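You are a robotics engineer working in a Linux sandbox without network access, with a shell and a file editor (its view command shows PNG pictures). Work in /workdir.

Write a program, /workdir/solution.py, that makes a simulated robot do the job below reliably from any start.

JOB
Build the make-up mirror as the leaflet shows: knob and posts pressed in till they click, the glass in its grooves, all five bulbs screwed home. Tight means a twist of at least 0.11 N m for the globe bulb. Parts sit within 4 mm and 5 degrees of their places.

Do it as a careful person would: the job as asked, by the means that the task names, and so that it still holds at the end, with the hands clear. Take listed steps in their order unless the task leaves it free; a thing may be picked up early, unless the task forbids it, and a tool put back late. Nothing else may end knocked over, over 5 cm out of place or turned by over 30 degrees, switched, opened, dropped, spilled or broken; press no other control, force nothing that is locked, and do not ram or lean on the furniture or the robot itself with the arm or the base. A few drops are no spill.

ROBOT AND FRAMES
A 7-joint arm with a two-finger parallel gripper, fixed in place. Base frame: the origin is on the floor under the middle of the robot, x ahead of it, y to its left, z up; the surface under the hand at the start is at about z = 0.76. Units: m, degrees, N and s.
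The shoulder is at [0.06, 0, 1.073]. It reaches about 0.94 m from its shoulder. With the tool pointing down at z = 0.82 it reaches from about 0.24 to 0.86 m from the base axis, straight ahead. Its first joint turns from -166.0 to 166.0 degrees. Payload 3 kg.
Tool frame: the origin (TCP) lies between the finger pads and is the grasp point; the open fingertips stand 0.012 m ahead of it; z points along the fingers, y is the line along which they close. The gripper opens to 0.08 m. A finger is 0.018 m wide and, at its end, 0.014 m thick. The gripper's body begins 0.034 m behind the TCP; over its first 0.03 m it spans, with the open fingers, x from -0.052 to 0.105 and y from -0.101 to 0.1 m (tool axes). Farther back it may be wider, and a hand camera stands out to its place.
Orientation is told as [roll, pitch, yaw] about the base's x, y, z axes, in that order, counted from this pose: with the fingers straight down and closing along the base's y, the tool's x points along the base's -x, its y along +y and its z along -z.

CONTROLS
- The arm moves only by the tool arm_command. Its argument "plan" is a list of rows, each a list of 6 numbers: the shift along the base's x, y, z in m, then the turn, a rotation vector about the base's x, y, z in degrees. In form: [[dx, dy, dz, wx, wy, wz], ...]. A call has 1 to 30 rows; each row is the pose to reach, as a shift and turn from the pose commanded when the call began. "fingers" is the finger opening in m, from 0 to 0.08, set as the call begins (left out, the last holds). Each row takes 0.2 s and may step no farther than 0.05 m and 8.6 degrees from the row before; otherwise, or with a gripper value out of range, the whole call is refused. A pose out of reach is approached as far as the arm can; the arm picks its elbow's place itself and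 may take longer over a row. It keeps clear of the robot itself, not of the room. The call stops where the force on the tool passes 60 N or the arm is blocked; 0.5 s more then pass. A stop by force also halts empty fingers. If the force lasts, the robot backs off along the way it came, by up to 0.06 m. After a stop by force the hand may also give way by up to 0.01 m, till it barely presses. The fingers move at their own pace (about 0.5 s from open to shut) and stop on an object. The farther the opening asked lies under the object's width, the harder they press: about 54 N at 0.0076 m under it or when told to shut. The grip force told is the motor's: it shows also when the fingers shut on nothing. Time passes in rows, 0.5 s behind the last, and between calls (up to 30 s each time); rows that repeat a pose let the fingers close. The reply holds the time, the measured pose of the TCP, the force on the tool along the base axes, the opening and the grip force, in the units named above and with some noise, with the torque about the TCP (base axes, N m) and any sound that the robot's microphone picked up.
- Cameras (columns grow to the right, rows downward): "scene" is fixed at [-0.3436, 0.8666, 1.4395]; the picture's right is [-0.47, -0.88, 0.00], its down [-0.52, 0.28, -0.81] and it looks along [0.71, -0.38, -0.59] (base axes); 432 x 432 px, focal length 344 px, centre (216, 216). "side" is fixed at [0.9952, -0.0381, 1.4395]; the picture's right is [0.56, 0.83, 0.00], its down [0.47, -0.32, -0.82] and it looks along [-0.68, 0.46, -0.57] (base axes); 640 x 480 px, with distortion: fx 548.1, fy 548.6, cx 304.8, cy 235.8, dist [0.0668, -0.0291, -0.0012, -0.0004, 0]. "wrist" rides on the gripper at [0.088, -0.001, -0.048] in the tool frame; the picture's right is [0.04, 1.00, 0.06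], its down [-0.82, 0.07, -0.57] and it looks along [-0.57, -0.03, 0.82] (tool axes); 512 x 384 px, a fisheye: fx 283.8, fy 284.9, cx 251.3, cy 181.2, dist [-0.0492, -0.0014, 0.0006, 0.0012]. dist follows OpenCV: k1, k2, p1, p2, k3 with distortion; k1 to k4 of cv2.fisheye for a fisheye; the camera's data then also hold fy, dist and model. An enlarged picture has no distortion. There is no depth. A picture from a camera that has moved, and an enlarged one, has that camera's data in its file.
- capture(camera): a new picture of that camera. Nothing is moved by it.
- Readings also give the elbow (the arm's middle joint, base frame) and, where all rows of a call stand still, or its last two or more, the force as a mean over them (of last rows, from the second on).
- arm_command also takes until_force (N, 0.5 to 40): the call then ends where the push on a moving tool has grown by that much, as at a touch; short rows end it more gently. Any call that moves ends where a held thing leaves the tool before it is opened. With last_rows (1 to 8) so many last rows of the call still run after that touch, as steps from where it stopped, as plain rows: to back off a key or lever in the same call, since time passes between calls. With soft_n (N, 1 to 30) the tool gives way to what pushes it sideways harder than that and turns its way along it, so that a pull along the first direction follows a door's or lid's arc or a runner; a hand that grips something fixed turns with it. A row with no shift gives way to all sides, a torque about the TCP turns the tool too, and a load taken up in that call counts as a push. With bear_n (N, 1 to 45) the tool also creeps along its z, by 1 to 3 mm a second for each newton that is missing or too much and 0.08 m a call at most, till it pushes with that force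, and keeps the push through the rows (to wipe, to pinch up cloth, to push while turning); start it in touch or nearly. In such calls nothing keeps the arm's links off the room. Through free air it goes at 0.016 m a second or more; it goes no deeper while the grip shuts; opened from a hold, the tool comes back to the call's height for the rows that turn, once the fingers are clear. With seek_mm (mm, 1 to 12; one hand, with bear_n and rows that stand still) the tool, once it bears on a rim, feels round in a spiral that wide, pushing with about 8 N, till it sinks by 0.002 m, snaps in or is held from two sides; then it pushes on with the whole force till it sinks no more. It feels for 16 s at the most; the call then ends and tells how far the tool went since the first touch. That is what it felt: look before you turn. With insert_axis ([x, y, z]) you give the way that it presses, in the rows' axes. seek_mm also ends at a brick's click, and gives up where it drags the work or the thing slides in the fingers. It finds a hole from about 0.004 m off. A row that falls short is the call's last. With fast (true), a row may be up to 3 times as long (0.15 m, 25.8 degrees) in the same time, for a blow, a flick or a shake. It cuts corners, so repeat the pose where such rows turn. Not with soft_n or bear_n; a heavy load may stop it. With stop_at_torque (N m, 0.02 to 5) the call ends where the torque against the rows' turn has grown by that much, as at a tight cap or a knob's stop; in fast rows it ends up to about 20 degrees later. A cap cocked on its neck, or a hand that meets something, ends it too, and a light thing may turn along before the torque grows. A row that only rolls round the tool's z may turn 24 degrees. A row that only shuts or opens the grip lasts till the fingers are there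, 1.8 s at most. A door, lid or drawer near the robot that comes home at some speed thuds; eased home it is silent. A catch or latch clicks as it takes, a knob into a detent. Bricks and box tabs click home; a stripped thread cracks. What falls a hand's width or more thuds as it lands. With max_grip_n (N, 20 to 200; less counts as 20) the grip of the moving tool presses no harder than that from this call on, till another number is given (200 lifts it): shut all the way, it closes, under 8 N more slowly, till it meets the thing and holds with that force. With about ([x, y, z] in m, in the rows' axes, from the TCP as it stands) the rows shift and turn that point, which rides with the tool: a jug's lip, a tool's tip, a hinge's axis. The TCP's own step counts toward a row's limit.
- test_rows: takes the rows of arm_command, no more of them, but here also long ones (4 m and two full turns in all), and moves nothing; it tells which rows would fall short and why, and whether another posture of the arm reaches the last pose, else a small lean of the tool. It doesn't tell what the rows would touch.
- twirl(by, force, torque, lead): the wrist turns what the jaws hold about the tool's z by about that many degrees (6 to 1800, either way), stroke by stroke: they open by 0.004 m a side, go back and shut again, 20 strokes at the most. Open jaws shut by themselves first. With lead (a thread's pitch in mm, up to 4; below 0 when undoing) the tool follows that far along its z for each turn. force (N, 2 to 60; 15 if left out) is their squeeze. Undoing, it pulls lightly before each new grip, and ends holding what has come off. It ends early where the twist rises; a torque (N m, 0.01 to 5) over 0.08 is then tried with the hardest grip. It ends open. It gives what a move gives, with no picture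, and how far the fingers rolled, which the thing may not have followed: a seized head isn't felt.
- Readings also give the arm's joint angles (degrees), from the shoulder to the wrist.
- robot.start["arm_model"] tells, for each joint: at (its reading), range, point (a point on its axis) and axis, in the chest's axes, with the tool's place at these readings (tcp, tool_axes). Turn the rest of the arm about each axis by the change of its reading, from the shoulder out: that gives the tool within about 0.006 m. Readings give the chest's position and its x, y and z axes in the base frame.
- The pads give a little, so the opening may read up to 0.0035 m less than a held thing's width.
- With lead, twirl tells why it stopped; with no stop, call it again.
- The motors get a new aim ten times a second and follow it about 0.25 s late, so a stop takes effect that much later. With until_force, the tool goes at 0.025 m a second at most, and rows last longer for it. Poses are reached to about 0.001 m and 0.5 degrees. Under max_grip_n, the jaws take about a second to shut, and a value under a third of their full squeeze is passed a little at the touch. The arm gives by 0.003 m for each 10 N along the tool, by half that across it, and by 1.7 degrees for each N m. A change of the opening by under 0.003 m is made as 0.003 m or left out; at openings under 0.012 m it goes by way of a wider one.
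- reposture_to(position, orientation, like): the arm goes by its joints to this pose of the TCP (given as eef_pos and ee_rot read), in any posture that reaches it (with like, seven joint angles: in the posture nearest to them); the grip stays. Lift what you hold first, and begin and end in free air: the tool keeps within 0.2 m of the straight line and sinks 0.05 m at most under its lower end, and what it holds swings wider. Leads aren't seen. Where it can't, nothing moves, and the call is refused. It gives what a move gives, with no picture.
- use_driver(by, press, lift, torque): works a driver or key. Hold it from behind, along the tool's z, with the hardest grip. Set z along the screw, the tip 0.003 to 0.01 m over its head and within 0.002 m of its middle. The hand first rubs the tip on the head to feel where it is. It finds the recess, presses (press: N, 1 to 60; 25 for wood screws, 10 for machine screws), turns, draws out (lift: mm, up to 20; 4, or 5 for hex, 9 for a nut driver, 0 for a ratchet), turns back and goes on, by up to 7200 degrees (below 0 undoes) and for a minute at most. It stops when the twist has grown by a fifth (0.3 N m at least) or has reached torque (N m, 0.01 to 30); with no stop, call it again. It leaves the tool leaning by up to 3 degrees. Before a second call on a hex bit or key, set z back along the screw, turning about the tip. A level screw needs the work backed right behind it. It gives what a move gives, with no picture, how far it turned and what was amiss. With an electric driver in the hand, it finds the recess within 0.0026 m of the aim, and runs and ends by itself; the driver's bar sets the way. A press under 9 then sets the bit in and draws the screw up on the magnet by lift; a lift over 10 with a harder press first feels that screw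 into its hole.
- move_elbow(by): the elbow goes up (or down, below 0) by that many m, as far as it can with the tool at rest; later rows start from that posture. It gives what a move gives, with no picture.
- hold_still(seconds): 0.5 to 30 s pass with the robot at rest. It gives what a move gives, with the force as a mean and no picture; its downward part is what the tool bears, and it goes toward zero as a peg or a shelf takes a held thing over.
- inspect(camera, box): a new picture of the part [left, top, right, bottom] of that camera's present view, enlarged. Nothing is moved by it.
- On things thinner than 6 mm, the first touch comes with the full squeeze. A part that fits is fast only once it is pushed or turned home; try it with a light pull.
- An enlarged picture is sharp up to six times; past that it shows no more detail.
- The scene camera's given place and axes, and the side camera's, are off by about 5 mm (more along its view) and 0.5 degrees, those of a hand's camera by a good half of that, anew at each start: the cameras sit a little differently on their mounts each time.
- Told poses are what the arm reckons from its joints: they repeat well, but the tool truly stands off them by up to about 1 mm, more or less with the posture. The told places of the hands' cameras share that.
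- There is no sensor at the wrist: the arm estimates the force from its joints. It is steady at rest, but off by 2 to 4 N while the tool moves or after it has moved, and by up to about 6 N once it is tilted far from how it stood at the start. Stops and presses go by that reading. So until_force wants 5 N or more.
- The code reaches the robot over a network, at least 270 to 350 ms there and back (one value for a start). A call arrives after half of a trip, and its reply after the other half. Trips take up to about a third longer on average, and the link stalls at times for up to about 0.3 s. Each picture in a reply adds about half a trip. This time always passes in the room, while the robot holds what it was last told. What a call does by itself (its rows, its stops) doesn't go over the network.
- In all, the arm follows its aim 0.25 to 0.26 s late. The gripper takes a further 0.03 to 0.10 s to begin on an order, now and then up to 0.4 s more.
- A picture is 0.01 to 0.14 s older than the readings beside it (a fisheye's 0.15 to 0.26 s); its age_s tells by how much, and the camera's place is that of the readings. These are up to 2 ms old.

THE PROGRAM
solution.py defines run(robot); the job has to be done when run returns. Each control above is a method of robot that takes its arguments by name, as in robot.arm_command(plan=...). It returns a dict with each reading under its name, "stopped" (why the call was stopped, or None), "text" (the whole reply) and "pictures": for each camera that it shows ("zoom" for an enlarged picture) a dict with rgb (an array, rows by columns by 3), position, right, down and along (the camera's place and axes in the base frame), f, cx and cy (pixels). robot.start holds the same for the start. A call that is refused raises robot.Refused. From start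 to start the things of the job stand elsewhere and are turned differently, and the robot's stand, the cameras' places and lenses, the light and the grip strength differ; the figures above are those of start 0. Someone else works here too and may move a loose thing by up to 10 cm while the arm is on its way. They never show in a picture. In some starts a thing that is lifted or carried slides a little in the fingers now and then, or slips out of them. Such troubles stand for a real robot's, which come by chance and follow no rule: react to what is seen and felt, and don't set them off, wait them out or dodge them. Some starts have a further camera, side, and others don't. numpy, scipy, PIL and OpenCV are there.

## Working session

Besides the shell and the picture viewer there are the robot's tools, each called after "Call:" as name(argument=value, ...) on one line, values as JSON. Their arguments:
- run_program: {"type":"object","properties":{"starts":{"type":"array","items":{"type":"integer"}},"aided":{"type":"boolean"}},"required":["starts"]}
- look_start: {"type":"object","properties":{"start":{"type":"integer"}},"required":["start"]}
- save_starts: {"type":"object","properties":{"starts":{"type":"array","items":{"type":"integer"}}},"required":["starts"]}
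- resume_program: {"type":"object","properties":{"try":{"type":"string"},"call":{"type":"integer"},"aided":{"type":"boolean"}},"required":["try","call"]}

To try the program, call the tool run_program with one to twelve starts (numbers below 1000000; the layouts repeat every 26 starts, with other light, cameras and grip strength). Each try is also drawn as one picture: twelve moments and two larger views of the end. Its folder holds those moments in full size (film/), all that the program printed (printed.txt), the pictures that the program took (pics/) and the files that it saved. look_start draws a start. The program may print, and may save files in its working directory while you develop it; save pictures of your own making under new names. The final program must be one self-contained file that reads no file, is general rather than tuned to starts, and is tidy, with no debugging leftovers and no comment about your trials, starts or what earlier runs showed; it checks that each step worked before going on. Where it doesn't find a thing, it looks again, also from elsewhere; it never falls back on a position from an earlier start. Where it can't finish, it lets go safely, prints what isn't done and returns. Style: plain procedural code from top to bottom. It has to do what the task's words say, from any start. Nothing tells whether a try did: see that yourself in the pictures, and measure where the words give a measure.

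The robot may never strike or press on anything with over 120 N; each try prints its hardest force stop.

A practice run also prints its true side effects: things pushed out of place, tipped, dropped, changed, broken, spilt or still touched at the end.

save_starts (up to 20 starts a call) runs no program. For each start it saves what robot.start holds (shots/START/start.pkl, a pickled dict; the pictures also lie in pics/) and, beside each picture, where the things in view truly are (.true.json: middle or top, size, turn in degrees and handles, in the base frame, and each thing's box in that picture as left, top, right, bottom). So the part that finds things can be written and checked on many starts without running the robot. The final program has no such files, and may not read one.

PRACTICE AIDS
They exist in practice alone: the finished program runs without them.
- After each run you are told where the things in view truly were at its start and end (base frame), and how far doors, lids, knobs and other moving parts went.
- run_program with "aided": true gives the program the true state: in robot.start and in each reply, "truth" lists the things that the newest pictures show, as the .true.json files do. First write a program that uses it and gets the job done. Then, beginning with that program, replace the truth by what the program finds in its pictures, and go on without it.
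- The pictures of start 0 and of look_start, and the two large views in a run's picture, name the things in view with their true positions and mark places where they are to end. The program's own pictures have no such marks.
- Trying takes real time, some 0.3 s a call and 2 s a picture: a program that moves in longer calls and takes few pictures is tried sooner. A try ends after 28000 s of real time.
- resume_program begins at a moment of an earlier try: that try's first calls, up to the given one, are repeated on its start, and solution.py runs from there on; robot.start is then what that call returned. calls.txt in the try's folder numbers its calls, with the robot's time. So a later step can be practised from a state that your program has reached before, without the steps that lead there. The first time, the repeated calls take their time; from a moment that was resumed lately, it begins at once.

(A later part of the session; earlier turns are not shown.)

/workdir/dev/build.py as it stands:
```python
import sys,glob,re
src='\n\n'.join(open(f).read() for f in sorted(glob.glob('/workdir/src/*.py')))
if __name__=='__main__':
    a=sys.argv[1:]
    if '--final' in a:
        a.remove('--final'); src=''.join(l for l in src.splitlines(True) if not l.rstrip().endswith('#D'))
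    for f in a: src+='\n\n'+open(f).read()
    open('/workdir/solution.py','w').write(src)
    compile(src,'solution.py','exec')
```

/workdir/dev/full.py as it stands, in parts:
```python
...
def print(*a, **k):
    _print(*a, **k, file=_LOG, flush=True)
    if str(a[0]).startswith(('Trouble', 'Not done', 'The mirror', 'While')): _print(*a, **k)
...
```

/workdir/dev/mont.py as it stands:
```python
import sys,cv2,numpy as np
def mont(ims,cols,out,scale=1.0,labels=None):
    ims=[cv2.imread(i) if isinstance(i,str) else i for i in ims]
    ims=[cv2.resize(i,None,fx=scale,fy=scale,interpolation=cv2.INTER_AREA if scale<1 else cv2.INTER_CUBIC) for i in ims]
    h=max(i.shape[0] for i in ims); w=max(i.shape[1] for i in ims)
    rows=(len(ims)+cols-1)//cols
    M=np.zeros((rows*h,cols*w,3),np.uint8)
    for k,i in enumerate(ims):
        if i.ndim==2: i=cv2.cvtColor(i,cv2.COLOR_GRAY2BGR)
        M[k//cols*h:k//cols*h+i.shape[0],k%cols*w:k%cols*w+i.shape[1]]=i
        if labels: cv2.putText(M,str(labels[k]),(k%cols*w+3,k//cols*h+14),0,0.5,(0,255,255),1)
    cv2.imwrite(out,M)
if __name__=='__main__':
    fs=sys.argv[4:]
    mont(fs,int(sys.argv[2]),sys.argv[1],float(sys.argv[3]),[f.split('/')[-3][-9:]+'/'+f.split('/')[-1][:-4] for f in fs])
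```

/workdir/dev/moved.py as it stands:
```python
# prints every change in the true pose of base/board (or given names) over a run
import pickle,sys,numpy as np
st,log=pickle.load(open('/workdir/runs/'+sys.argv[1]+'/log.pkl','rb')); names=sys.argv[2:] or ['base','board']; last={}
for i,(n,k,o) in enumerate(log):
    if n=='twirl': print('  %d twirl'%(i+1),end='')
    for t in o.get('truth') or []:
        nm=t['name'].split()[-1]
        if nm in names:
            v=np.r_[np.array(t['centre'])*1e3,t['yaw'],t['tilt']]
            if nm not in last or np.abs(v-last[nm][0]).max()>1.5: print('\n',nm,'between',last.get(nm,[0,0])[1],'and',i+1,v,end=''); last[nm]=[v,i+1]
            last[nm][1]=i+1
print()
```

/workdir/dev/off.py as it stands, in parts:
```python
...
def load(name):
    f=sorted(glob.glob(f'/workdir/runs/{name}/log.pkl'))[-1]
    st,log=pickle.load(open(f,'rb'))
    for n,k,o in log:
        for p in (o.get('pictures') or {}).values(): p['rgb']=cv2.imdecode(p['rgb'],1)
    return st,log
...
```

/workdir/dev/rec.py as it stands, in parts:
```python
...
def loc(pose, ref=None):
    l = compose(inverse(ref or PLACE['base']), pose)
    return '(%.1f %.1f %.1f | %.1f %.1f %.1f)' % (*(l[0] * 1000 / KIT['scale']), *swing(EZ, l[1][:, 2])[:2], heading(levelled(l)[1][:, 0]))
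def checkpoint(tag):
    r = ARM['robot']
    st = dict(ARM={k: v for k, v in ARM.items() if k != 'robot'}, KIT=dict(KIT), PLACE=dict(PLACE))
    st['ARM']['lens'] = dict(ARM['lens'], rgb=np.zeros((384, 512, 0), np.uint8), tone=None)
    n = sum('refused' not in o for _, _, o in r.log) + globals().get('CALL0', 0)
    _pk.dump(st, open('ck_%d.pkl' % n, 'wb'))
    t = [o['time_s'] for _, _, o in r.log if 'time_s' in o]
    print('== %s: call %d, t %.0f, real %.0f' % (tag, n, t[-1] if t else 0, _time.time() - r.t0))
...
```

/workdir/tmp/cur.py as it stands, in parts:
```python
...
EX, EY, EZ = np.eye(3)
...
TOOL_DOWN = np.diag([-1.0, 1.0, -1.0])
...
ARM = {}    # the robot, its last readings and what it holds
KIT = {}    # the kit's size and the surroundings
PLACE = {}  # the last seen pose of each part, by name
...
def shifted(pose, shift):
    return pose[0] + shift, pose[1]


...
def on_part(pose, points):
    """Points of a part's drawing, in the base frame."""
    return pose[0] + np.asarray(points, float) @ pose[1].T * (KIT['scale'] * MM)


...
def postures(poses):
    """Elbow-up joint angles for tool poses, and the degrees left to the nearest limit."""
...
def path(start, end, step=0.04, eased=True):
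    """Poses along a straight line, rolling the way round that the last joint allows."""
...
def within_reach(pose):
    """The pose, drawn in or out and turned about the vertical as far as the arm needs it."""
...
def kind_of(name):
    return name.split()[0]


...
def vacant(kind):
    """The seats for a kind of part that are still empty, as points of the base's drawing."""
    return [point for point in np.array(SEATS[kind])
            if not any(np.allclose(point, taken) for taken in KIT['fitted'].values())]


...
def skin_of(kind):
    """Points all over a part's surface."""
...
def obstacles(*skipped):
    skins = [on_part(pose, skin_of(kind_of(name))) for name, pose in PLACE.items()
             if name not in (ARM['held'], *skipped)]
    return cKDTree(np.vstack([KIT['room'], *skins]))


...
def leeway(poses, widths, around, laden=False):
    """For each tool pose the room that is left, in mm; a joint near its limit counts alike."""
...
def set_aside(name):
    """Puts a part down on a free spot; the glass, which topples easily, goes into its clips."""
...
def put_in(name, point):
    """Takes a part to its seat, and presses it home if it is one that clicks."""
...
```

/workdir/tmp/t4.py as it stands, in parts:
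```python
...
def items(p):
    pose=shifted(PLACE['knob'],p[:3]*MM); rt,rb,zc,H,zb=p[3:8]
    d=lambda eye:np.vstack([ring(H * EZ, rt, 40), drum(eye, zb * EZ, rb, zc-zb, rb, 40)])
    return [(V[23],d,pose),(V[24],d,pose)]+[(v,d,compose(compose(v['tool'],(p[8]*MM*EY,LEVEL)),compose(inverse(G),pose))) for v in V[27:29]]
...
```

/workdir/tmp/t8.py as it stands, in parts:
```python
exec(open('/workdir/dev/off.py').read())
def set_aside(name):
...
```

```bash
cd /workdir && cat src/j_steps.py src/k_run.py dev/rec.py dev/full.py dev/ed.py dev/resume.py
```

```text
# ------------------------------------------------------------------ the leaflet's steps

def see_seat(kind, point, axes):
    """Measures where the mirror stands, on the parts that make up a seat."""
    hosts = {'knob': ['base'], 'post': ['base'], 'bulb': ['rail']}.get(kind, ['post 1', 'post 2'])
    mouths = [seat_at(point + HANDLING[kind]['depth'] * EZ)[0]]
    if len(hosts) > 1:
        mouths = [on_part(PLACE[host], POST[2] * EZ) for host in hosts]
    rims = np.vstack([ring(mouth + MM * EZ, 0.013, 4)[:, :3] for mouth in mouths])
    go_and_see(hosts[0], rims, axes, 0.17 if kind in ('knob', 'bulb') else 0.24)
    changes = []
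    for host, mouth in zip(hosts, mouths):
        views = pictures_of(host, PLACE[host]) + [close_view(mouth, 0.04) for _ in range(2 - len(hosts))]
        lean = 0.3 * (len(hosts) - 1)
        pose, match = refit(host, views, PLACE[host], [3, 3, 0.3, lean, lean, 1.5])
        print('   seat:', host, loc(pose, PLACE[host]), '%.2f' % match)  #D
        if match < 0.5:
            raise LookupError('the mirror is not where it was')
        changes.append(compose(pose, inverse(PLACE[host])))
    found = [change[0] + change[1] @ mouth for change, mouth in zip(changes, mouths)]
    yaw = turn_of(changes[0][1])[2]
    if len(hosts) > 1:
        yaw = heading(found[1] - found[0]) - heading(mouths[1] - mouths[0])
    shift = (np.mean(found, axis=0) - np.mean(mouths, axis=0)) * [1, 1, 0]
    move_mirror(shifted(spun(PLACE['base'], yaw, np.mean(mouths, axis=0)), shift))


def see_rail(socket, play):
    """Measures the mirror once more, on the rail round a socket, from where the hand is.
    Tells whether enough of it showed."""
    views = [close_view(socket, radius) for radius in (0.11, 0.05)]
    pose, match = refit('rail', views, PLACE['rail'], play, (socket, LEVEL))
    print('   rail', loc(pose, PLACE['rail']), '%.2f' % match)  #D
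    if match > 0.55:
        base = compose(pose, compose(inverse(PLACE['rail']), PLACE['base']))
        move_mirror((np.r_[base[0][:2], PLACE['base'][0][2]], base[1]))
    return match > 0.55


def put_in(name, point):
    """Takes a part to its seat, and presses it home if it is one that clicks."""
    kind = kind_of(name)
    depth = HANDLING[kind]['depth'] * KIT['scale'] * MM
    if not ARM['held'] and not pick_up(name, seat_at(point)):
        work_loose(name, seat_at(point))
    checkpoint(name + ' held')  #D
    axes = way_into(seat_at(point))[1] @ ARM['grip'][1].T
    see_seat(kind, point, turn((kind == 'bulb') * swing(axes[:, 2], -EZ)) @ axes)
    seat = hover_over(seat_at(point), depth)
    if kind == 'bulb':
        see_rail(seat_at(point - 30 * EZ)[0], [0.9, 0.9, 0.9, 0, 0, 0.3])
        feel_into((seat_at(point)[0], seat[1]), depth)
    else:
        lower_into(seat, depth)
    if HANDLING[kind]['push']:
        press(HANDLING[kind]['push'])
    let_go()
    PLACE[name], KIT['fitted'][name] = seat_at(point), point


def offset_of(name):
    """Looks at a fitted part. Gives how far it is from its seat along the base's axes, in mm."""
    lean = 6 if kind_of(name) == 'bulb' else 0.7
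    pose, match = refit(name, pictures_of(name, PLACE[name]), PLACE[name], [1, 1, 2, lean, lean, 0.7])
    print('   offset', name, loc(pose, PLACE[name]), '%.2f' % match, vs_truth(name, pose))  #D
    if match < 0.3:
        del KIT['fitted'][name]
        raise LookupError(f'the {kind_of(name)} is not to be seen in its seat')
    return compose(inverse(PLACE[name]), pose)[0] / MM


def come_over(name, height, width):
    """Brings the hand, pointing down, over a fitted part. Gives its pose at that height on it."""
    see_seat(kind_of(name), KIT['fitted'][name], turn(swing(ARM['aim'][1][:, 2], -EZ)) @ ARM['aim'][1])
    tools = [(on_part(PLACE[name], height * EZ), tool_axes(yaw)) for yaw in range(0, 360, 15)]
    costs = tightness(tools, width, obstacles(name), 0.04) + np.abs(postures(tools)[0][:, 6] + 90) / 200
    if costs.min() == np.inf:
        raise RuntimeError(f'there is no room over the {kind_of(name)}')
    set_fingers(width)
    travel(backed(tools[costs.argmin()], 0.04))
    return tools[costs.argmin()]


def press_on_top(name):
    """Presses a part home with the shut fingertips."""
    tool = come_over(name, SIZES[kind_of(name)][2] + 12, 0)
    offset_of(name)
    creep(shifted(tool, -3 * MM * EZ))
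    press(HANDLING[kind_of(name)]['push'])
    glide(backed(ARM['aim'], 0.045), 0.012)
    set_fingers(0.08)


def twist(degrees, torque):
    """Turns the bulb between the fingers. Tells whether the twist rose to this torque."""
    reply = ARM['robot'].twirl(by=degrees, force=12, torque=torque, lead=2.8)
    note(reply)
    print('   twirl', degrees, torque, 'z %.1f' % (1000 * ARM['pose'][0][2]), ARM['force'], reply['stopped'], {k: v for k, v in reply.items() if 'roll' in k or 'turn' in k or 'heard' in k or 'why' in k})  #D
    return 'rose to the torque' in str(reply['stopped'])


def screw_home(name):
    """Screws a bulb in till it seats. It is tightened by a short turn, as the mirror may turn along."""
    width = (2 * GLOBE * KIT['scale'] + HANDLING['bulb']['extra']) * MM
    tool = come_over(name, HANDLING['bulb']['grip'], width)
    if not creep(shifted(tool, offset_of(name)[2] * MM * EZ)):
        raise RuntimeError('the fingers met something beside the bulb')
    checkpoint(name + ' in socket')  #D
    if name in KIT['screwed'] or any(twist(degrees, SEATING_TORQUE) for degrees in (1080, 540, 360)):
        KIT['screwed'].add(name)
        PLACE[name] = seat_at(KIT['fitted'][name] - THREAD * EZ)
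    tight = name in KIT['screwed'] and twist(30, TIGHT_TORQUE)
    set_fingers(width)
    glide(backed(ARM['aim'], 0.07), 0.015)
    see_rail(on_part(PLACE[name], -30 * EZ), [1, 1, 0.5, 0, 0, 3])
    if not tight:
        raise RuntimeError('the bulb did not get tight')


def make_fast(name):
    """Sees to it that a fitted part is all the way home."""
    kind = kind_of(name)
    if kind == 'bulb':
        screw_home(name)
    elif kind in ('knob', 'post') and 'snap' not in ARM['heard']:
        press_on_top(name)
        if 'snap' not in ARM['heard']:
            raise RuntimeError(f'the {kind} did not click')
    elif kind == 'glass':
        face(name, tool_axes(heading(PLACE['base'][1][:, 1]), -10))
    if offset_of(name)[2] > 2.5:
        raise RuntimeError(f'the {kind} stands too high')
    KIT['fast'].add(name)
    checkpoint(name + ' fast')  #D
# ------------------------------------------------------------------ the whole job

def next_part(kind):
    """The farthest empty seat for a kind of part, and the part that is handiest for it."""
    point = max(vacant(kind), key=lambda point: length(seat_at(point)[0] - ARM['shoulder']))
    if ARM['held']:
        return ARM['held'], point
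    if not loose_parts(kind):
        raise LookupError(f'no {kind} is to be seen')
    seat = seat_at(point)
    for _ in range(4):
        cost, name = min((cost_with({}, name, seat) + 10 * length(PLACE[name][0] - seat[0]), name)
                         for name in loose_parts(kind))
        if cost < np.inf:
            break
        make_room(name, seat)
    return name, point


def build():
    """Does what is left of the leaflet's steps, in their order."""
    for name in set(KIT['fitted']) - KIT['fast']:
        face(name, ARM['aim'][1])
        make_fast(name)
    for kind in SEATS:
        while vacant(kind):
            if ARM['held'] and kind_of(ARM['held']) != kind:
                set_aside(ARM['held'])
            if not KIT['surveyed']:
                survey()
            if not ARM['held'] and kind != 'bulb':
                clear_back()
            name, point = next_part(kind)
            put_in(name, point)
            make_fast(name)


def note_loss():
    """A part that slipped out right over a seat is looked for there first."""
    name, ARM['held'], KIT['surveyed'] = ARM['held'], None, False
    for point in vacant(kind_of(name)):
        if length((compose(ARM['pose'], ARM['grip'])[0] - seat_at(point)[0])[:2]) < 5 * MM:
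            PLACE[name], KIT['fitted'][name] = seat_at(point), point


def get_clear():
    """Finds out whether a part is still in the hand, and backs away from the work."""
    note(ARM['robot'].hold_still(seconds=1))
    if ARM['held'] and ARM['width'] < 0.3 * ARM['gripped']:
        note_loss()
    if not ARM['held']:
        set_fingers(min(ARM['width'] + 0.008, 0.08))
    for _ in range(8 if ARM['held'] else 3):
        if not PLACE or leeway([ARM['aim']], ARM['width'], obstacles(), bool(ARM['held']))[0] > 12:
            break
        creep(shifted(ARM['aim'], 0.02 * (EZ if ARM['held'] else -ARM['aim'][1][:, 2])), 0.002, 8)


def withdraw(home):
    """Puts down what is still in the hand and goes back to where the arm began."""
    try:
        get_clear()
        if ARM['held']:
            set_aside(ARM['held'])
        if PLACE:
            travel(home)
    except (LookupError, RuntimeError, ARM['robot'].Refused) as trouble:
        print(f'While withdrawing: {trouble}')
        if ARM['held']:
            creep(shifted(ARM['aim'], (TABLE_HEIGHT - ARM['aim'][0][2]) * EZ))
            let_go()


def run(robot):
    wake(robot)
    home, troubles = shifted(ARM['pose'], 0.08 * EZ), 0
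    while troubles < TRIES:
        done = len(KIT['fast'])
        try:
            if troubles:
                get_clear()
            if not KIT['surveyed']:
                survey()
                checkpoint('survey')  #D
            if ARM['held'] and troubles == TRIES // 2:  # for a new grip
                set_aside(ARM['held'])
            build()
            break
        except (LookupError, RuntimeError, robot.Refused) as trouble:
            print(f'Trouble: {trouble}')
            if type(trouble) in (KeyError, IndexError): import traceback; print(traceback.format_exc())  #D
            checkpoint('TROUBLE')  #D
            troubles = 1 if len(KIT['fast']) > done else troubles + 1
            if isinstance(trouble, LookupError) or troubles % 2 == 0:
                KIT['surveyed'] = False
    withdraw(home)
    undone = [name for name in PARTS if name not in KIT['fast']]
    print('Not done: ' + ', '.join(undone) if undone else 'The mirror is built.')
# ---- dev recorder
import pickle as _pk, time as _time
class Rec:
    def __init__(s, robot):
        s.r = robot; s.start = robot.start; s.Refused = robot.Refused; s.log = []; s.t0=_time.time()
    def __getattr__(s, name):
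        def call(**kw):
            try: out = getattr(s.r, name)(**kw)
            except s.Refused as e:
                s.log.append((name, kw, {'refused': str(e)})); raise
            o = dict(out)
            if o.get('pictures'):
                o['pictures'] = {k: dict(p, rgb=cv2.imencode('.png', p['rgb'])[1]) for k, p in o['pictures'].items()}
            s.log.append((name, kw, o))
            return out
        return call
    def save(s):
        _pk.dump((s.start, s.log), open('log.pkl', 'wb'))
np.set_printoptions(precision=2, suppress=True, linewidth=200)
def loc(pose, ref=None):
    l = compose(inverse(ref or PLACE['base']), pose)
    return '(%.1f %.1f %.1f | %.1f %.1f %.1f)' % (*(l[0] * 1000 / KIT['scale']), *swing(EZ, l[1][:, 2])[:2], heading(levelled(l)[1][:, 0]))
def checkpoint(tag):
    r = ARM['robot']
    st = dict(ARM={k: v for k, v in ARM.items() if k != 'robot'}, KIT=dict(KIT), PLACE=dict(PLACE))
    st['ARM']['lens'] = dict(ARM['lens'], rgb=np.zeros((384, 512, 0), np.uint8), tone=None)
    n = sum('refused' not in o for _, _, o in r.log) + globals().get('CALL0', 0)
    _pk.dump(st, open('ck_%d.pkl' % n, 'wb'))
    t = [o['time_s'] for _, _, o in r.log if 'time_s' in o]
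    print('== %s: call %d, t %.0f, real %.0f' % (tag, n, t[-1] if t else 0, _time.time() - r.t0))
SHOWN = [0]
def show(name, views, found, drawing):
    if not isinstance(ARM['robot'], Rec): return
    ims = []
    for v in views[-3:]:
        im = np.ascontiguousarray(v['rgb'][..., ::-1])
        P, _ = edges_in(v, drawing, found[0], screens_but(name))
        for u in project(v, P): cv2.circle(im, tuple(int(x) for x in u * 16), 14, (0, 255, 0), -1, cv2.LINE_AA, 4)
        ims.append(cv2.resize(im, (512, 512))[::-1, ::-1])
    SHOWN[0] += 1
    cv2.imwrite('f%03d_%s_%02d.jpg' % (SHOWN[0], name.replace(' ', ''), found[1] * 100), np.hstack(ims))
def snap_shot(tag):
    if not globals().get('SNAP'): return
    p = compose(ARM['pose'], ARM['grip'])
    v = close_view(p[0], 0.05)
    SHOWN[0] += 1
    cv2.imwrite('f%03d_%s.jpg' % (SHOWN[0], tag), v['rgb'][::-1, ::-1, ::-1])
def resume(robot, blob):
    import base64, zlib
    st = _pk.loads(zlib.decompress(base64.b64decode(blob)))
    ARM.update(st['ARM'], robot=robot); KIT.update(st['KIT']); PLACE.update(st['PLACE'])
    if 'eef_pos' in robot.start: print('resumed; pose off', (np.array(robot.start['eef_pos']) - ARM['pose'][0]) * 1000)

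def vs_truth(name, pose):
    r = ARM['robot']
    T = [t for _, _, o in getattr(r, 'log', [])[-3:] for t in (o.get('truth') or []) if t['name'].endswith(kind_of(name)) and 'centre' in t]
    if not T: return ''
    c = on_part(pose, {'base': 20.1, 'knob': 9.2, 'post': 77.5, 'glass': 60, 'rail': 18.1, 'bulb': -10.5}[kind_of(name)] * EZ)
    t = min(T[::-1], key=lambda t: length(t['centre'] - c))
    return 'truth-est %s tilt %d/%.0f' % (np.round((t['centre'] - c) * 1000, 1), t['tilt'], tilt_of(pose[1][:, 2]))
def truth_now(*names, cam='scene'):
    T = ARM['robot'].capture(camera=cam).get('truth') or []
    return ' '.join('%s%s y%d t%d' % (t['name'].split()[-1], (np.array(t['centre']) * 1000).astype(int), t['yaw'], t['tilt']) for t in T if t['name'].split()[-1] in names)
_run = run
_print = print
_LOG = open('dev.txt', 'w')
def print(*a, **k):
    _print(*a, **k, file=_LOG, flush=True)
    if str(a[0]).startswith(('Trouble', 'Not done', 'The mirror', 'While')): _print(*a, **k)
def run(robot):
    robot = Rec(robot)
    try: _run(robot)
    finally:
        robot.save(); checkpoint('end')
def sub(f,a,b):
    p='/workdir/src/'+f+'.py'; s=open(p).read(); assert s.count(a)==1,(f,a[:60],s.count(a)); open(p,'w').write(s.replace(a,b))
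def func(f,name,new):
    """replaces a top-level function"""
    import re
    p='/workdir/src/'+f+'.py'; s=open(p).read(); a=s.index('def %s('%name); m=re.search(r'\n\n\n',s[a:]); b=a+m.start()+1 if m else len(s)
    open(p,'w').write(s[:a]+new.strip('\n')+'\n'+s[b:] if new else s[:a]+s[b+2:])
# usage: python dev/resume.py runs/012_start0 CALL 'python statements'   -> builds solution.py
import sys,zlib,base64,os
d,n,code=sys.argv[1:4]
blob=base64.b64encode(zlib.compress(open(f'/workdir/{d}/ck_{n}.pkl','rb').read())).decode()
body=''.join('        '+l+'\n' for l in code.split('\n'))
open('/workdir/tmp/x.py','w').write(f"SNAP=1\nCALL0={n}\nBLOB='{blob}'\ndef run(robot):\n    robot=Rec(robot)\n    resume(robot,BLOB)\n    try:\n{body}    finally:\n        robot.save()\n")
os.system('cd /workdir && python dev/build.py dev/rec.py tmp/x.py')
```

```bash
cd /workdir && for s in 1 8; do echo "--- $s"; grep -n -B14 -A4 -m1 "no clear way" runs/027_start$s/dev.txt | cut -c1-220; grep -n "==" runs/027_start$s/dev.txt | tail -12; done
```

```text
--- 1
33-== post 1 held: call 145, t 307, real 836
34-   seat: base (-0.1 0.3 0.0 | -0.0 0.0 -0.3) 0.86
35-   in hand post 1 (0.6 -0.6 -0.4 | -0.3 -0.1 0.0) 0.87 truth-est [-0.3 -0.3  0.5] tilt 0/0
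36-   lowered post 1 miss [ 0.09 -0.74  0.  ] (0.2 0.1 0.6 | -0.3 -0.1 -0.1) [ 1.2 -1.   0.2] 
37-   pressed [ 0.6  0.4 -1.4] [-1.1 -4.5 17.4] snap
38-   offset post 1 (-0.0 0.7 -0.1 | -0.2 0.0 0.0) 0.69 truth-est [ 0.1 -0.2 -0.2] tilt 0/0
39-== post 1 fast: call 167, t 332, real 886
40-   setting aside bulb 5 (271.8 175.3 10.7 | 3.1 -69.6 -177.2) to (-119.8 -135.5 17.0 | 3.2 -70.9 -177.2)
41-   grasp bulb 5 16.1 (269.9 172.8 15.8 | 24.8 -19.4 -144.7)
42-   locate bulb 5 (271.5 175.0 11.6 | 3.3 -72.7 -177.0) change (-0.8 0.3 0.7 | -0.0 3.1 0.2) 0.81
43-   grasp bulb 5 17.1 (269.5 172.5 16.7 | 24.8 -19.4 -144.7)
44-   locate bulb 5 (271.5 175.1 11.7 | 3.5 -72.8 -177.5) change (-0.1 -0.1 0.0 | -0.1 0.1 -0.6) 0.88
45-   gripped 32.9 of 33.8 off [-0.07 -0.02  0.02] [ 1.9 -1.5  0.9]
46-   travel: room -2.1 wanted 7.4
47:Trouble: there is no clear way
48-== TROUBLE: call 185, t 381, real 950
49-   setting aside bulb 5 (271.5 175.1 11.7 | 3.5 -72.8 -177.5) to (-119.8 -135.5 17.0 | 3.4 -70.9 -177.5)
50-   travel: room -2.2 wanted 7.7
51-Trouble: there is no clear way
15:== knob fast: call 93, t 200, real 655
21:== post 2 held: call 107, t 239, real 721
27:== post 2 fast: call 131, t 268, real 772
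33:== post 1 held: call 145, t 307, real 836
39:== post 1 fast: call 167, t 332, real 886
48:== TROUBLE: call 185, t 381, real 950
52:== TROUBLE: call 186, t 383, real 952
55:== TROUBLE: call 187, t 386, real 955
58:== TROUBLE: call 188, t 388, real 958
61:== TROUBLE: call 189, t 390, real 961
64:== TROUBLE: call 190, t 392, real 964
69:== end: call 194, t 402, real 973
--- 8
100-== bulb 5 in socket: call 375, t 820, real 1458
101-   twirl 1080 0.06 z 974.8 [-2.7  0.5  0.9] the twist at the wrist rose to the torque asked for {'fingers rolled': 770.0}
102-   twirl 30 0.14 z 974.7 [-0.6  1.   0.9] the twist at the wrist rose to the torque asked for {'fingers rolled': 8.0}
103-   rail (0.6 -9.2 -0.1 | 0.0 0.0 -8.4) 0.90
104-   offset bulb 5 (0.5 0.1 0.6 | -0.1 0.7 -0.0) 0.88 truth-est [-0.7  0.3 -1.5] tilt 0/1
105-== bulb 5 fast: call 382, t 904, real 1557
106-   grasp bulb 4 7.7 (60.2 178.1 11.7 | -4.1 29.7 7.8)
107-   travel: room 12.3 wanted 15.3
108-   locate bulb 4 (60.5 177.3 12.9 | 16.7 66.7 -10.3) change (-0.9 -0.6 0.9 | 1.7 -0.0 0.1) 0.92
109-   grasp bulb 4 7.0 (60.5 177.3 12.9 | -4.2 39.8 6.0)
110-   locate bulb 4 (60.4 177.7 12.0 | 16.3 66.7 -10.2) change (0.8 0.2 -0.5 | -0.3 -0.1 -0.1) 0.89
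111-   gripped 31.9 of 32.8 off [0.26 0.13 0.21] [-1.2 -0.9  0.8]
112-== bulb 4 held: call 399, t 946, real 1589
113-   travel: room -8.8 wanted 25.0
114:Trouble: there is no clear way
115-== TROUBLE: call 399, t 946, real 1590
116-== bulb 4 held: call 400, t 949, real 1593
117-   travel: room -8.7 wanted 25.0
118-Trouble: there is no clear way
93:== bulb 5 held: call 350, t 778, real 1417
100:== bulb 5 in socket: call 375, t 820, real 1458
105:== bulb 5 fast: call 382, t 904, real 1557
112:== bulb 4 held: call 399, t 946, real 1589
115:== TROUBLE: call 399, t 946, real 1590
116:== bulb 4 held: call 400, t 949, real 1593
119:== TROUBLE: call 400, t 949, real 1594
122:== TROUBLE: call 401, t 952, real 1597
125:== TROUBLE: call 402, t 954, real 1600
128:== TROUBLE: call 403, t 957, real 1603
131:== TROUBLE: call 404, t 959, real 1605
136:== end: call 408, t 968, real 1614
```

```bash
cd /workdir && cat dev/off.py; for s in 5 12; do echo "--- $s"; grep -n -B6 -A4 -m1 "no clear way" runs/027_start$s/dev.txt | cut -c1-200; done
```

```text
# offline helpers: exec this
import sys,pickle,glob,time,types
sys.path.insert(0,'/workdir/dev')
import build
open('/workdir/tmp/cur.py','w').write(build.src)
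exec(compile(build.src,'/workdir/tmp/cur.py','exec'))
from mont import mont
from lst import things
np.set_printoptions(precision=2,suppress=True,linewidth=200)
def fake(start): wake(types.SimpleNamespace(start=start))
def shot(s):
    st=pickle.load(open(f'/workdir/shots/{s}/start.pkl','rb')); fake(st); return st
def load(name):
    f=sorted(glob.glob(f'/workdir/runs/{name}/log.pkl'))[-1]
    st,log=pickle.load(open(f,'rb'))
    for n,k,o in log:
        for p in (o.get('pictures') or {}).values(): p['rgb']=cv2.imdecode(p['rgb'],1)
    return st,log
def views_of(name):
    """all views of a run, and the union of truths (first seen)"""
    st,log=load(name); fake(st); V=[]; T=list(st.get('truth',[]))
    for i,(n,k,o) in enumerate(log):
        if 'eef_pos' in o: note(o)
        for c,p in (o.get('pictures') or {}).items():
            v=make_view(p,k.get('camera')=='wrist'); v.update(call=i+1,tool=ARM['pose'],width=ARM['width'],truth=o.get('truth')); V.append(v)
        for t in o.get('truth') or []:
            if not any(t['name']==u['name'] and length(np.subtract(t.get('centre',0),u.get('centre',0)))<0.01 for u in T): T.append(t)
    return V,T
bgr=lambda v:np.ascontiguousarray(v['rgb'][...,::-1])
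def draw(v,items,scale=1,im=None,screens=()):
    if im is None: im=cv2.resize(bgr(v),None,fx=scale,fy=scale,interpolation=cv2.INTER_CUBIC)
    for d,pose in items:
        P,_=edges_in(v,d,pose,screens)
        for u in project(v,P): cv2.circle(im,tuple(int(x) for x in ((u+.5)*scale-.5)*16),10,(0,255,0),-1,cv2.LINE_AA,4)
    return im
def crop(v,items,point,r,size=256,gamma=1):
    u=project(v,point); h=v['focal'][0]*r/length(point-eye_of(v)[0]); k=size/2/h
    im=cv2.warpAffine(bgr(v),np.array([[k,0,size/2-k*u[0]],[0,k,size/2-k*u[1]]]),(size,size),flags=cv2.INTER_CUBIC)
    if gamma!=1: im=(255*(im/255.)**gamma).astype(np.uint8)
    for d,pose in items:
        P,_=edges_in(v,d,pose,())
        for q in (project(v,P)-u)*k+size/2: cv2.circle(im,tuple(int(x) for x in q*16),10,(0,255,0),-1,cv2.LINE_AA,4)
    return np.ascontiguousarray(im[::-1,::-1])
def tr(T,n): return [t for t in T if t['name'].endswith(n)]
def tpose(t): return np.array([*t['centre'][:2],t['foot_top_z'][0]]),turn(t['yaw']*EZ)
SETS=['011_start%d'%s for s in (0,1,2,3,4)]+['010_start5']+['011_start%d'%s for s in (7,10,11,13,17,18)]
def setup(n):
    V,T=views_of(n)
    KIT['scale'],ARM['mount'],B=pickle.load(open('/workdir/tmp/cal.pkl','rb'))[n]
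    B=(B[0],turn(heading(B[1][:,0])*EZ))
    return V,T,B,V[0:12:3]+V[12:17]
exec(open('/workdir/dev/rec.py').read())
def state(run,n):
    st=pickle.load(open(f'/workdir/runs/{run}/ck_{n}.pkl','rb')); ARM['mount']=st['ARM']['mount']; KIT.update(st['KIT']); PLACE.update(st['PLACE'])
def dimfit(items,p,sig,reaches=(1,.7,.5,.4,.3,.3)):
    """items(p) -> list of (view, drawing, pose); drawings must keep their point count for small changes"""
    p=np.array(p,float); p0=p.copy(); sig=np.array(sig,float)
    def pts(p,eyes=None):
        o=[];E=[]
        for k,(v,d,pose) in enumerate(items(p)):
            eye=eyes[k] if eyes else (eye_of(v)[0]-pose[0])@pose[1]/(KIT['scale']*MM); e=d(eye); E.append(eye)
            o.append((v,on_part(pose,e[:,:3]),e[:,3:]@pose[1].T))
        return o,E
    for r in reaches:
        A,E=pts(p); D=[pts(p+np.eye(len(p))[i]*sig[i]*1e-5,E)[0] for i in range(len(p))]; R=[]
        for k,(v,P,Wy) in enumerate(A):
            s=in_sight(v,P); sd,off,gr,cl=search_edges(v,P[s],Wy[s],r)
            R.append(np.c_[np.array([((d[k][1]-P)[s]*sd).sum(1)*1e8 for d in D]).T,off,cl/(.1+gr**2)])
        R=np.vstack(R); J,off,cl=R[:,:-2],R[:,-2],R[:,-1]; d=np.zeros(len(p))
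        for _ in range(6):
            e=J@d-off; w=cl/(1+(e/(.3*r))**2); d=np.linalg.solve(J.T*w@J+np.eye(len(p)),J.T*w@off-(p-p0)/sig)
        p=p+d*sig
    return p,np.sqrt((w*e*e).sum()/w.sum())
def views2(name,start=None):
    st,log=load(name); fake(st if 'arm_model' in st and 'wrist' in st.get('pictures',{}) else pickle.load(open('/workdir/shots/%d/start.pkl'%(int(name.split('start')[1])%26),'rb'))); V=[]
    for i,(n,k,o) in enumerate(log):
        if 'eef_pos' in o: note(o)
        for c,p in (o.get('pictures') or {}).items():
            v=make_view(p,k.get('camera')=='wrist'); v.update(call=i+1,tool=ARM['pose'],width=ARM['width'],truth=o.get('truth')); V.append(v)
    return V
def st(n):
    a,k,p=pickle.load(open('/workdir/tmp/st_%s.pkl'%n,'rb'))
    for t,u in ((ARM,a),(KIT,k),(PLACE,p)): t.clear(); t.update(u)
    ARM['robot']=None
STS=(0,1,2,3,4,5,7,10,11,13,17,18)
tl=lambda g: 'none' if g is None else loc((g[0],g[1]@TOOL_DOWN)).split('|')[1]
import re
def held_views(run,kind):
    """(name, checkpoint state, in-hand views, pose by the pick's grip) for each pick of a kind in a run"""
    V=views2(run)
    for name,ck in re.findall(r'== (%s[ \d]*) held: call (\d+)'%kind,open(f'/workdir/runs/{run}/printed.txt').read()):
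        S=pickle.load(open(f'/workdir/runs/{run}/ck_{ck}.pkl','rb')); state(run,ck); grip=S['ARM']['grip']
        skip={'glass':4,'rail':4,'bulb':3}.get(kind,2)
        vs=[v for v in V if v['call']>int(ck)][skip:skip+len(SPOTS[kind])]
        if vs and not vs[0]['model']: yield name,S,vs,compose(vs[0]['tool'],grip)
def hand_views(run,kind):
    """in-hand picture sets of a run: (name, views, true pose-ish dict); found as runs of len(SPOTS) zooms while a thing of the kind is gripped"""
    st,log=load(run); V={v['call']:v for v in views2(run)}; cks=sorted(int(f.split('_')[-1][:-4]) for f in glob.glob(f'/workdir/runs/{run}/ck_*.pkl')); state(run,cks[0]); n=len(SPOTS[kind])
    for c in V:
        if all(c+j in V for j in range(n)) and c-1 not in V and V[c]['width']<.006 and c+n not in V: yield [V[c+j] for j in range(n)]
--- 5
3-g0.75 /0.29 r0.60 /0.48 p0.70 p0.64 /0.22 b0.78 b0.74 b0.71 b0.69 b0.65 /0.30 k0.77 /0.20 == survey: call 61, t 127, real 540
4-   setting aside bulb 5 (117.9 129.5 10.9 | 20.9 66.8 -15.7) to (-134.8 -142.8 17.0 | 21.2 67.8 -15.7)
5-   grasp bulb 5 9.0 (119.2 130.2 16.7 | -6.6 12.4 -16.5)
6-   locate bulb 5 (116.8 129.1 12.7 | 21.3 70.3 -27.0) change (-2.1 -0.7 -0.3 | -0.4 3.5 -11.7) 0.92
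7-   grasp bulb 5 7.7 (117.4 129.4 15.6 | -6.8 12.4 -15.9)
8-   travel: room -9.6 wanted 8.1
9:Trouble: there is no clear way
10-== TROUBLE: call 67, t 167, real 588
11-   setting aside bulb 5 (116.8 129.1 12.7 | 21.3 70.3 -27.0) to (-134.8 -142.8 17.0 | 20.6 68.0 -27.0)
12-   grasp bulb 5 15.0 (107.0 132.1 12.7 | 0.0 0.0 -106.8)
13-   locate bulb 5 (118.2 130.9 12.6 | 19.5 67.7 -26.5) change (0.0 2.2 0.8 | -0.2 -3.1 -0.0) 0.90
--- 12
5-   grasp bulb 4 12.7 (-12.4 133.0 16.3 | 12.2 -7.0 104.8)
6-   locate bulb 4 (-13.0 133.5 11.9 | -57.6 -43.1 125.4) change (-1.4 1.4 0.7 | -1.1 2.9 0.2) 0.86
7-   grasp bulb 4 12.8 (-13.0 133.5 11.9 | 9.9 1.2 96.8)
8-   locate bulb 4 (-13.2 133.8 11.7 | -57.3 -43.1 125.3) change (0.3 -0.0 0.3 | -0.2 -0.2 -0.2) 0.83
9-   gripped 32.5 of 33.4 off [-0.1  -0.43 -0.01] [ 0.8  1.1 -0.4]
10-   travel: room -7.7 wanted 1.4
11:Trouble: there is no clear way
12-== TROUBLE: call 78, t 183, real 619
13-   setting aside bulb 4 (-13.2 133.8 11.7 | -57.3 -43.1 125.3) to (-119.5 -122.8 16.9 | -56.7 -42.7 125.3)
14-   in hand bulb 4 (-0.1 0.4 -0.6 | 0.1 0.5 0.2) 0.85 truth-est [ 0.2  0.  -0.6] tilt 71/72
15-   lowered bulb 4 miss [0.27 0.35 0.  ] (-0.1 -0.4 0.3 | 0.0 0.1 0.1) [-1.3  0.5  2. ] 
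```

```bash
cd /workdir && cat >> dev/off.py <<'EOF'
def ck(run,n):
    S=pickle.load(open(f'/workdir/runs/{run}/ck_{n}.pkl','rb'))
    for t,u in ((ARM,'ARM'),(KIT,'KIT'),(PLACE,'PLACE')): t.clear(); t.update(S[u])
    ARM['robot']=None
def why(pose,laden=None):
    """which obstacle limits a pose"""
    laden=bool(ARM['held']) if laden is None else laden
    out={}
    for name,pts in [('room',KIT['room'])]+[(n,on_part(p,skin_of(kind_of(n)))) for n,p in PLACE.items() if n!=ARM['held']]:
        out[name]=round(float(leeway([pose],ARM['width'],cKDTree(pts),laden)[0]),1)
    k=min(out,key=out.get)
    return k,out[k],'slack %.0f'%postures([pose])[1][0]
EOF
cat > tmp/t20.py <<'EOF'
exec(open('/workdir/dev/off.py').read())
def dbg(goal):
    start, around, laden = ARM['aim'], obstacles(), bool(ARM['held'])
    print('start',loc((start[0],start[1]@TOOL_DOWN)),why(start),'goal',loc((goal[0],goal[1]@TOOL_DOWN)),why(goal))
    for height in (0.2, 0.26, 0.32, 0.38, 0.44):
        stops = [start, goal]
        rises = [PLACE['board'][0][2] + height - end[0][2] for end in stops]
        stops[1:1] = [within_reach(shifted(end, rise * EZ)) for end, rise in zip(stops, rises) if rise > 0.01]
        for i,leg in enumerate(zip(stops, stops[1:])):
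            ch=path(*leg, 0.015, eased=False); r=leeway(ch, ARM['width'], around, laden); k=r.argmin()
            print(height,i,k,len(ch),'%.1f'%r[k],loc((ch[k][0],ch[k][1]@TOOL_DOWN)),why(ch[k]))
    raise StopIteration
travel=dbg
for run,n,f in (('027_start1',185,lambda:set_aside('bulb 5')),('027_start8',399,lambda:put_in('bulb 4',vacant('bulb')[0])),('027_start12',78,lambda:set_aside('bulb 4'))):
    ck(run,n); print(run, PLACE['base'][0], loc(PLACE['board']))
    try: f()
    except StopIteration: pass
EOF
sed -i 's/^    r = ARM\[.robot.\]\n    st/XX/' dev/rec.py; python - <<'EOF'
p='/workdir/dev/rec.py'; s=open(p).read()
s=s.replace("def checkpoint(tag):\n    r = ARM['robot']\n","def checkpoint(tag):\n    r = ARM['robot']\n    if r is None: return\n"); open(p,'w').write(s)
EOF
python tmp/t20.py
```

```text
027_start1 [0.48 0.57 0.77] (-0.2 -49.9 0.0 | -0.0 0.0 0.3)
   setting aside bulb 5 (271.5 175.1 11.7 | 3.5 -72.8 -177.5) to (-119.8 -135.5 17.0 | 3.4 -70.9 -177.5)
start (269.5 172.8 56.6 | 24.7 -19.4 -144.8) ('room', 12.2, 'slack 20') goal (-117.8 -137.8 37.1 | 23.4 19.1 -70.3) ('glass', 8.7, 'slack 21')
0.2 0 3 10 -4.8 (269.5 172.8 113.6 | 24.7 -19.4 -144.8) ('room', -4.8, 'slack 24')
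0.2 1 17 34 4.6 (64.5 8.3 199.1 | 24.9 1.0 -105.4) ('post 1', 4.6, 'slack 54')
0.2 2 10 11 8.7 (-117.8 -137.8 37.1 | 23.4 19.1 -70.3) ('glass', 8.7, 'slack 21')
0.26 0 3 14 -4.4 (269.5 172.8 114.4 | 24.7 -19.4 -144.8) ('room', -4.4, 'slack 24')
0.26 1 0 34 25.8 (258.1 163.6 258.9 | 24.8 -18.2 -142.6) ('room', 25.8, 'slack 27')
0.26 2 14 15 8.7 (-117.8 -137.8 37.1 | 23.4 19.1 -70.3) ('glass', 8.7, 'slack 21')
0.32 0 2 18 -4.3 (269.5 172.8 100.3 | 24.7 -19.4 -144.8) ('room', -4.3, 'slack 24')
0.32 1 0 34 25.8 (258.1 163.6 318.6 | 24.8 -18.2 -142.6) ('room', 25.8, 'slack 21')
0.32 2 18 19 8.7 (-117.8 -137.8 37.1 | 23.4 19.1 -70.3) ('glass', 8.7, 'slack 21')
0.38 0 3 22 -3.9 (269.2 169.2 115.1 | 24.7 -19.4 -144.8) ('room', -3.9, 'slack 26')
0.38 1 0 33 30.0 (255.9 144.1 378.4 | 24.8 -18.2 -142.6) ('room', 30.0, 'slack 23')
0.38 2 22 23 8.7 (-117.8 -137.8 37.1 | 23.4 19.1 -70.3) ('glass', 8.7, 'slack 21')
0.44 0 3 26 -2.1 (268.9 166.7 115.3 | 24.7 -19.4 -144.8) ('room', -2.1, 'slack 28')
0.44 1 0 32 30.0 (253.7 124.7 438.1 | 24.8 -18.2 -142.5) ('room', 30.0, 'slack 21')
0.44 2 26 27 8.7 (-117.8 -137.8 37.1 | 23.4 19.1 -70.3) ('glass', 8.7, 'slack 21')
027_start8 [0.4  0.49 0.76] (10.2 -41.2 0.0 | -0.0 0.0 8.6)
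start (60.4 177.7 53.0 | -3.9 39.8 5.9) ('room', 30.0, 'slack 47') goal (0.8 22.7 320.9 | 0.0 0.0 143.5) ('room', 30.0, 'slack 70')
0.2 0 6 10 -9.0 (60.4 177.7 159.1 | -3.9 39.8 5.9) ('room', -9.0, 'slack 48')
0.2 1 0 18 13.8 (57.1 169.1 211.0 | -3.7 37.6 13.5) ('room', 13.8, 'slack 51')
0.26 0 6 14 -9.1 (60.4 177.7 159.5 | -3.9 39.8 5.9) ('room', -9.1, 'slack 48')
0.26 1 0 18 26.0 (57.1 169.1 268.9 | -3.7 37.6 13.5) ('room', 26.0, 'slack 48')
0.32 0 6 18 -9.0 (60.4 177.7 159.7 | -3.9 39.8 5.9) ('room', -9.0, 'slack 48')
0.32 1 0 18 26.0 (57.1 169.1 326.9 | -3.7 37.6 13.5) ('room', 26.0, 'slack 44')
0.38 0 6 22 -8.9 (60.4 177.7 159.8 | -3.9 39.8 5.9) ('room', -8.9, 'slack 48')
0.38 1 0 18 26.1 (57.1 169.1 388.6 | -3.7 37.6 13.5) ('room', 26.1, 'slack 40')
0.38 2 0 5 30.0 (0.8 22.7 375.1 | 0.0 0.0 143.5) ('room', 30.0, 'slack 64')
0.44 0 6 26 -8.8 (60.4 177.7 159.9 | -3.9 39.8 5.9) ('room', -8.8, 'slack 48')
0.44 1 0 18 26.1 (57.1 169.1 450.0 | -3.7 37.6 13.5) ('room', 26.1, 'slack 32')
0.44 2 0 9 30.0 (0.8 22.7 435.6 | 0.0 0.0 143.5) ('room', 30.0, 'slack 56')
027_start12 [0.22 0.64 0.76] (0.5 -47.8 0.0 | 0.0 0.0 0.0)
   setting aside bulb 4 (-13.2 133.8 11.7 | -57.3 -43.1 125.3) to (-119.5 -122.8 16.9 | -56.7 -42.7 125.3)
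start (-13.2 133.5 52.0 | 9.8 1.3 96.6) ('room', 2.4, 'slack 38') goal (-119.1 -122.9 32.0 | 6.0 8.6 141.4) ('room', 30.0, 'slack 50')
0.2 0 2 10 -12.0 (-13.2 133.5 96.6 | 9.8 1.3 96.6) ('room', -12.0, 'slack 39')
0.2 1 0 19 30.0 (-18.8 120.0 200.7 | 9.7 1.7 98.9) ('room', 30.0, 'slack 42')
0.2 2 0 12 30.0 (-119.1 -122.9 186.6 | 6.0 8.6 141.4) ('room', 30.0, 'slack 57')
0.26 0 2 14 -12.0 (-13.2 133.5 96.7 | 9.8 1.3 96.6) ('room', -12.0, 'slack 39')
0.26 1 0 19 30.0 (-18.8 120.0 260.9 | 9.7 1.7 98.9) ('room', 30.0, 'slack 38')
0.26 2 0 16 30.0 (-119.1 -122.9 246.6 | 6.0 8.6 141.4) ('room', 30.0, 'slack 59')
0.32 0 2 18 -12.1 (-13.2 133.5 96.8 | 9.8 1.3 96.6) ('room', -12.1, 'slack 39')
0.32 1 0 19 30.0 (-18.8 120.0 321.1 | 9.7 1.7 98.9) ('room', 30.0, 'slack 31')
0.32 2 0 20 30.0 (-119.1 -122.9 306.6 | 6.0 8.6 141.4) ('room', 30.0, 'slack 63')
0.38 0 2 22 -12.1 (-13.2 133.5 96.9 | 9.8 1.3 96.6) ('room', -12.1, 'slack 39')
0.38 1 0 19 30.0 (-18.8 120.0 381.3 | 9.7 1.7 98.9) ('room', 30.0, 'slack 21')
0.38 2 0 24 30.0 (-119.1 -122.9 366.7 | 6.0 8.6 141.4) ('room', 30.0, 'slack 69')
0.44 0 2 27 -7.7 (-11.3 129.5 95.3 | 9.8 1.3 96.6) ('room', -7.7, 'slack 41')
0.44 1 0 17 30.0 (-3.1 84.3 441.5 | 9.6 1.7 99.2) ('room', 30.0, 'slack 27')
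0.44 2 0 28 30.0 (-119.1 -122.9 426.8 | 6.0 8.6 141.4) ('room', 30.0, 'slack 64')
```

```bash
cd /workdir && ls runs/027_start8 | grep -v "^f[0-9]\|^ck" ; ls runs/027_start8/film; python dev/mont.py tmp/m.png 2 1 $(ls runs/027_start8/film/* | tail -2) $(ls runs/027_start1/film/* | tail -2)
```

```text
calls.txt
dev.txt
film
film.png
log.pkl
pics
printed.txt
solution.py
00_0s.png
01_20s.png
02_43s.png
03_106s.png
04_168s.png
05_215s.png
06_277s.png
07_355s.png
08_440s.png
09_588s.png
10_765s.png
11_969s.png
```

```bash
cd /workdir && python dev/moved.py 027_start1 base 2>&1 | tail; tail -22 runs/027_start1/dev.txt | cut -c1-200; head -32 runs/027_start1/dev.txt | cut -c1-200
```

```text
 base between 0 and 1 [474. 570. 787. -51.   0.]
 base between 161 and 162 [476. 571. 787. -51.   0.]
 base between 176 and 177 [470. 586. 787. -49.   0.]
== TROUBLE: call 185, t 381, real 950
   setting aside bulb 5 (271.5 175.1 11.7 | 3.5 -72.8 -177.5) to (-119.8 -135.5 17.0 | 3.4 -70.9 -177.5)
   travel: room -2.2 wanted 7.7
Trouble: there is no clear way
== TROUBLE: call 186, t 383, real 952
   travel: room -2.3 wanted 11.2
Trouble: there is no clear way
== TROUBLE: call 187, t 386, real 955
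   travel: room -2.3 wanted 11.2
Trouble: there is no clear way
== TROUBLE: call 188, t 388, real 958
   travel: room -2.3 wanted 11.4
Trouble: there is no clear way
== TROUBLE: call 189, t 390, real 961
   travel: room -2.2 wanted 11.2
Trouble: there is no clear way
== TROUBLE: call 190, t 392, real 964
   setting aside bulb 5 (271.5 175.1 11.7 | 3.5 -72.8 -177.5) to (-119.8 -135.5 17.0 | 3.4 -70.9 -177.5)
   travel: room -2.2 wanted 7.7
While withdrawing: there is no clear way
Not done: glass, rail, bulb 1, bulb 2, bulb 3, bulb 4, bulb 5
== end: call 194, t 402, real 973
   base 0.68 (np.float64(1.002642412272753), array([-0.46,  2.63,  2.62, -0.21,  0.02, -0.02]))
g0.70 /0.31 p0.67 p0.64 /0.14    calibrate 0.76 1.004336945176359 [-1.07  0.47  8.64  0.02  0.1  -0.02] [473.86 570.21 766.39]
g0.73 /0.31 r0.58 /0.49 p0.68 p0.66 /0.20 b0.80 b0.74 b0.71 b0.68 b0.64 /0.34 k0.76 /0.19 == survey: call 60, t 117, real 532
   grasp knob 5.0 (60.4 -189.2 15.3 | -0.0 0.0 -0.2)
   locate knob (61.1 -188.8 -0.6 | -0.0 0.0 -0.2) change (0.7 0.4 0.2 | -0.0 0.0 0.0) 0.73
   grasp knob 4.9 (61.1 -188.8 15.4 | -0.0 0.0 -0.2)
   locate knob (61.0 -189.2 -0.2 | -0.0 0.0 -0.2) change (-0.1 -0.3 0.3 | 0.0 -0.0 -0.0) 0.75
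   gripped 22.9 of 24.7 off [-0.44 -0.51  0.17] [ 1.3 -1.3 -0.2]
== knob held: call 72, t 169, real 615
   seat: base (0.1 0.6 -0.1 | -0.0 0.0 -0.1) 0.78
   in hand knob (0.4 -0.4 0.3 | 0.1 0.1 0.0) 0.92 truth-est [ 0.2 -0.5  0.4] tilt 0/0
   lowered knob miss [0.02 0.46 0.  ] (-0.3 -0.4 0.9 | -0.1 -0.0 0.0) [-0.2 -0.8  1.6] 
   pressed [ 0.3  0.7 -1.3] [-4.9 -4.5 23.8] snap
   offset knob (0.2 -0.1 0.1 | -0.2 0.1 0.0) 0.76 truth-est [ 0.1 -0.4 -0.5] tilt 0/0
== knob fast: call 93, t 200, real 655
   grasp post 2 1.7 (-175.0 31.5 140.9 | 5.0 0.0 90.2)
   locate post 2 (-175.9 32.0 0.0 | 0.1 0.3 0.2) change (-0.9 0.6 0.1 | 0.1 0.3 0.0) 0.91
   grasp post 2 1.7 (-175.1 31.7 141.0 | 5.1 0.3 90.2)
   locate post 2 (-175.9 32.0 0.5 | 0.3 0.5 0.2) change (-0.0 0.0 0.5 | 0.2 0.2 0.0) 0.70
   gripped 19.1 of 19.1 off [-0.09 -0.06 -0.04] [-0.3 -1.4 -0.2]
== post 2 held: call 107, t 239, real 721
   seat: base (0.6 0.9 -0.4 | -0.0 -0.0 0.2) 0.81
   in hand post 2 (-0.1 -0.1 -0.3 | -0.2 0.1 0.0) 0.83 truth-est [-0.7 -0.2  0.5] tilt 0/0
   lowered post 2 miss [0.02 0.02 0.  ] (0.4 0.5 0.9 | 0.1 -0.3 0.0) [ 0.8 -0.6 -0.6] 
   pressed [ 0.2  0.4 -1.1] [-1.3 -2.8 16.1] snap
   offset post 2 (-0.5 0.2 -0.3 | 0.1 0.0 -0.0) 0.75 truth-est [ 0.1 -0.3  0. ] tilt 0/0
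== post 2 fast: call 131, t 268, real 772
   grasp post 1 1.2 (174.5 30.7 140.9 | -0.0 0.0 90.1)
   locate post 1 (173.9 31.4 0.1 | 0.2 0.1 0.1) change (-0.6 0.7 0.3 | 0.2 0.1 0.0) 0.81
   grasp post 1 1.2 (174.3 30.9 141.1 | 0.2 0.1 90.1)
   locate post 1 (173.8 31.5 0.3 | 0.3 0.2 0.2) change (-0.1 0.1 0.2 | 0.1 0.1 0.0) 0.63
   gripped 19.1 of 19.1 off [ 0.51 -0.11 -0.11] [ 0.3 -1.3 -0.6]
```

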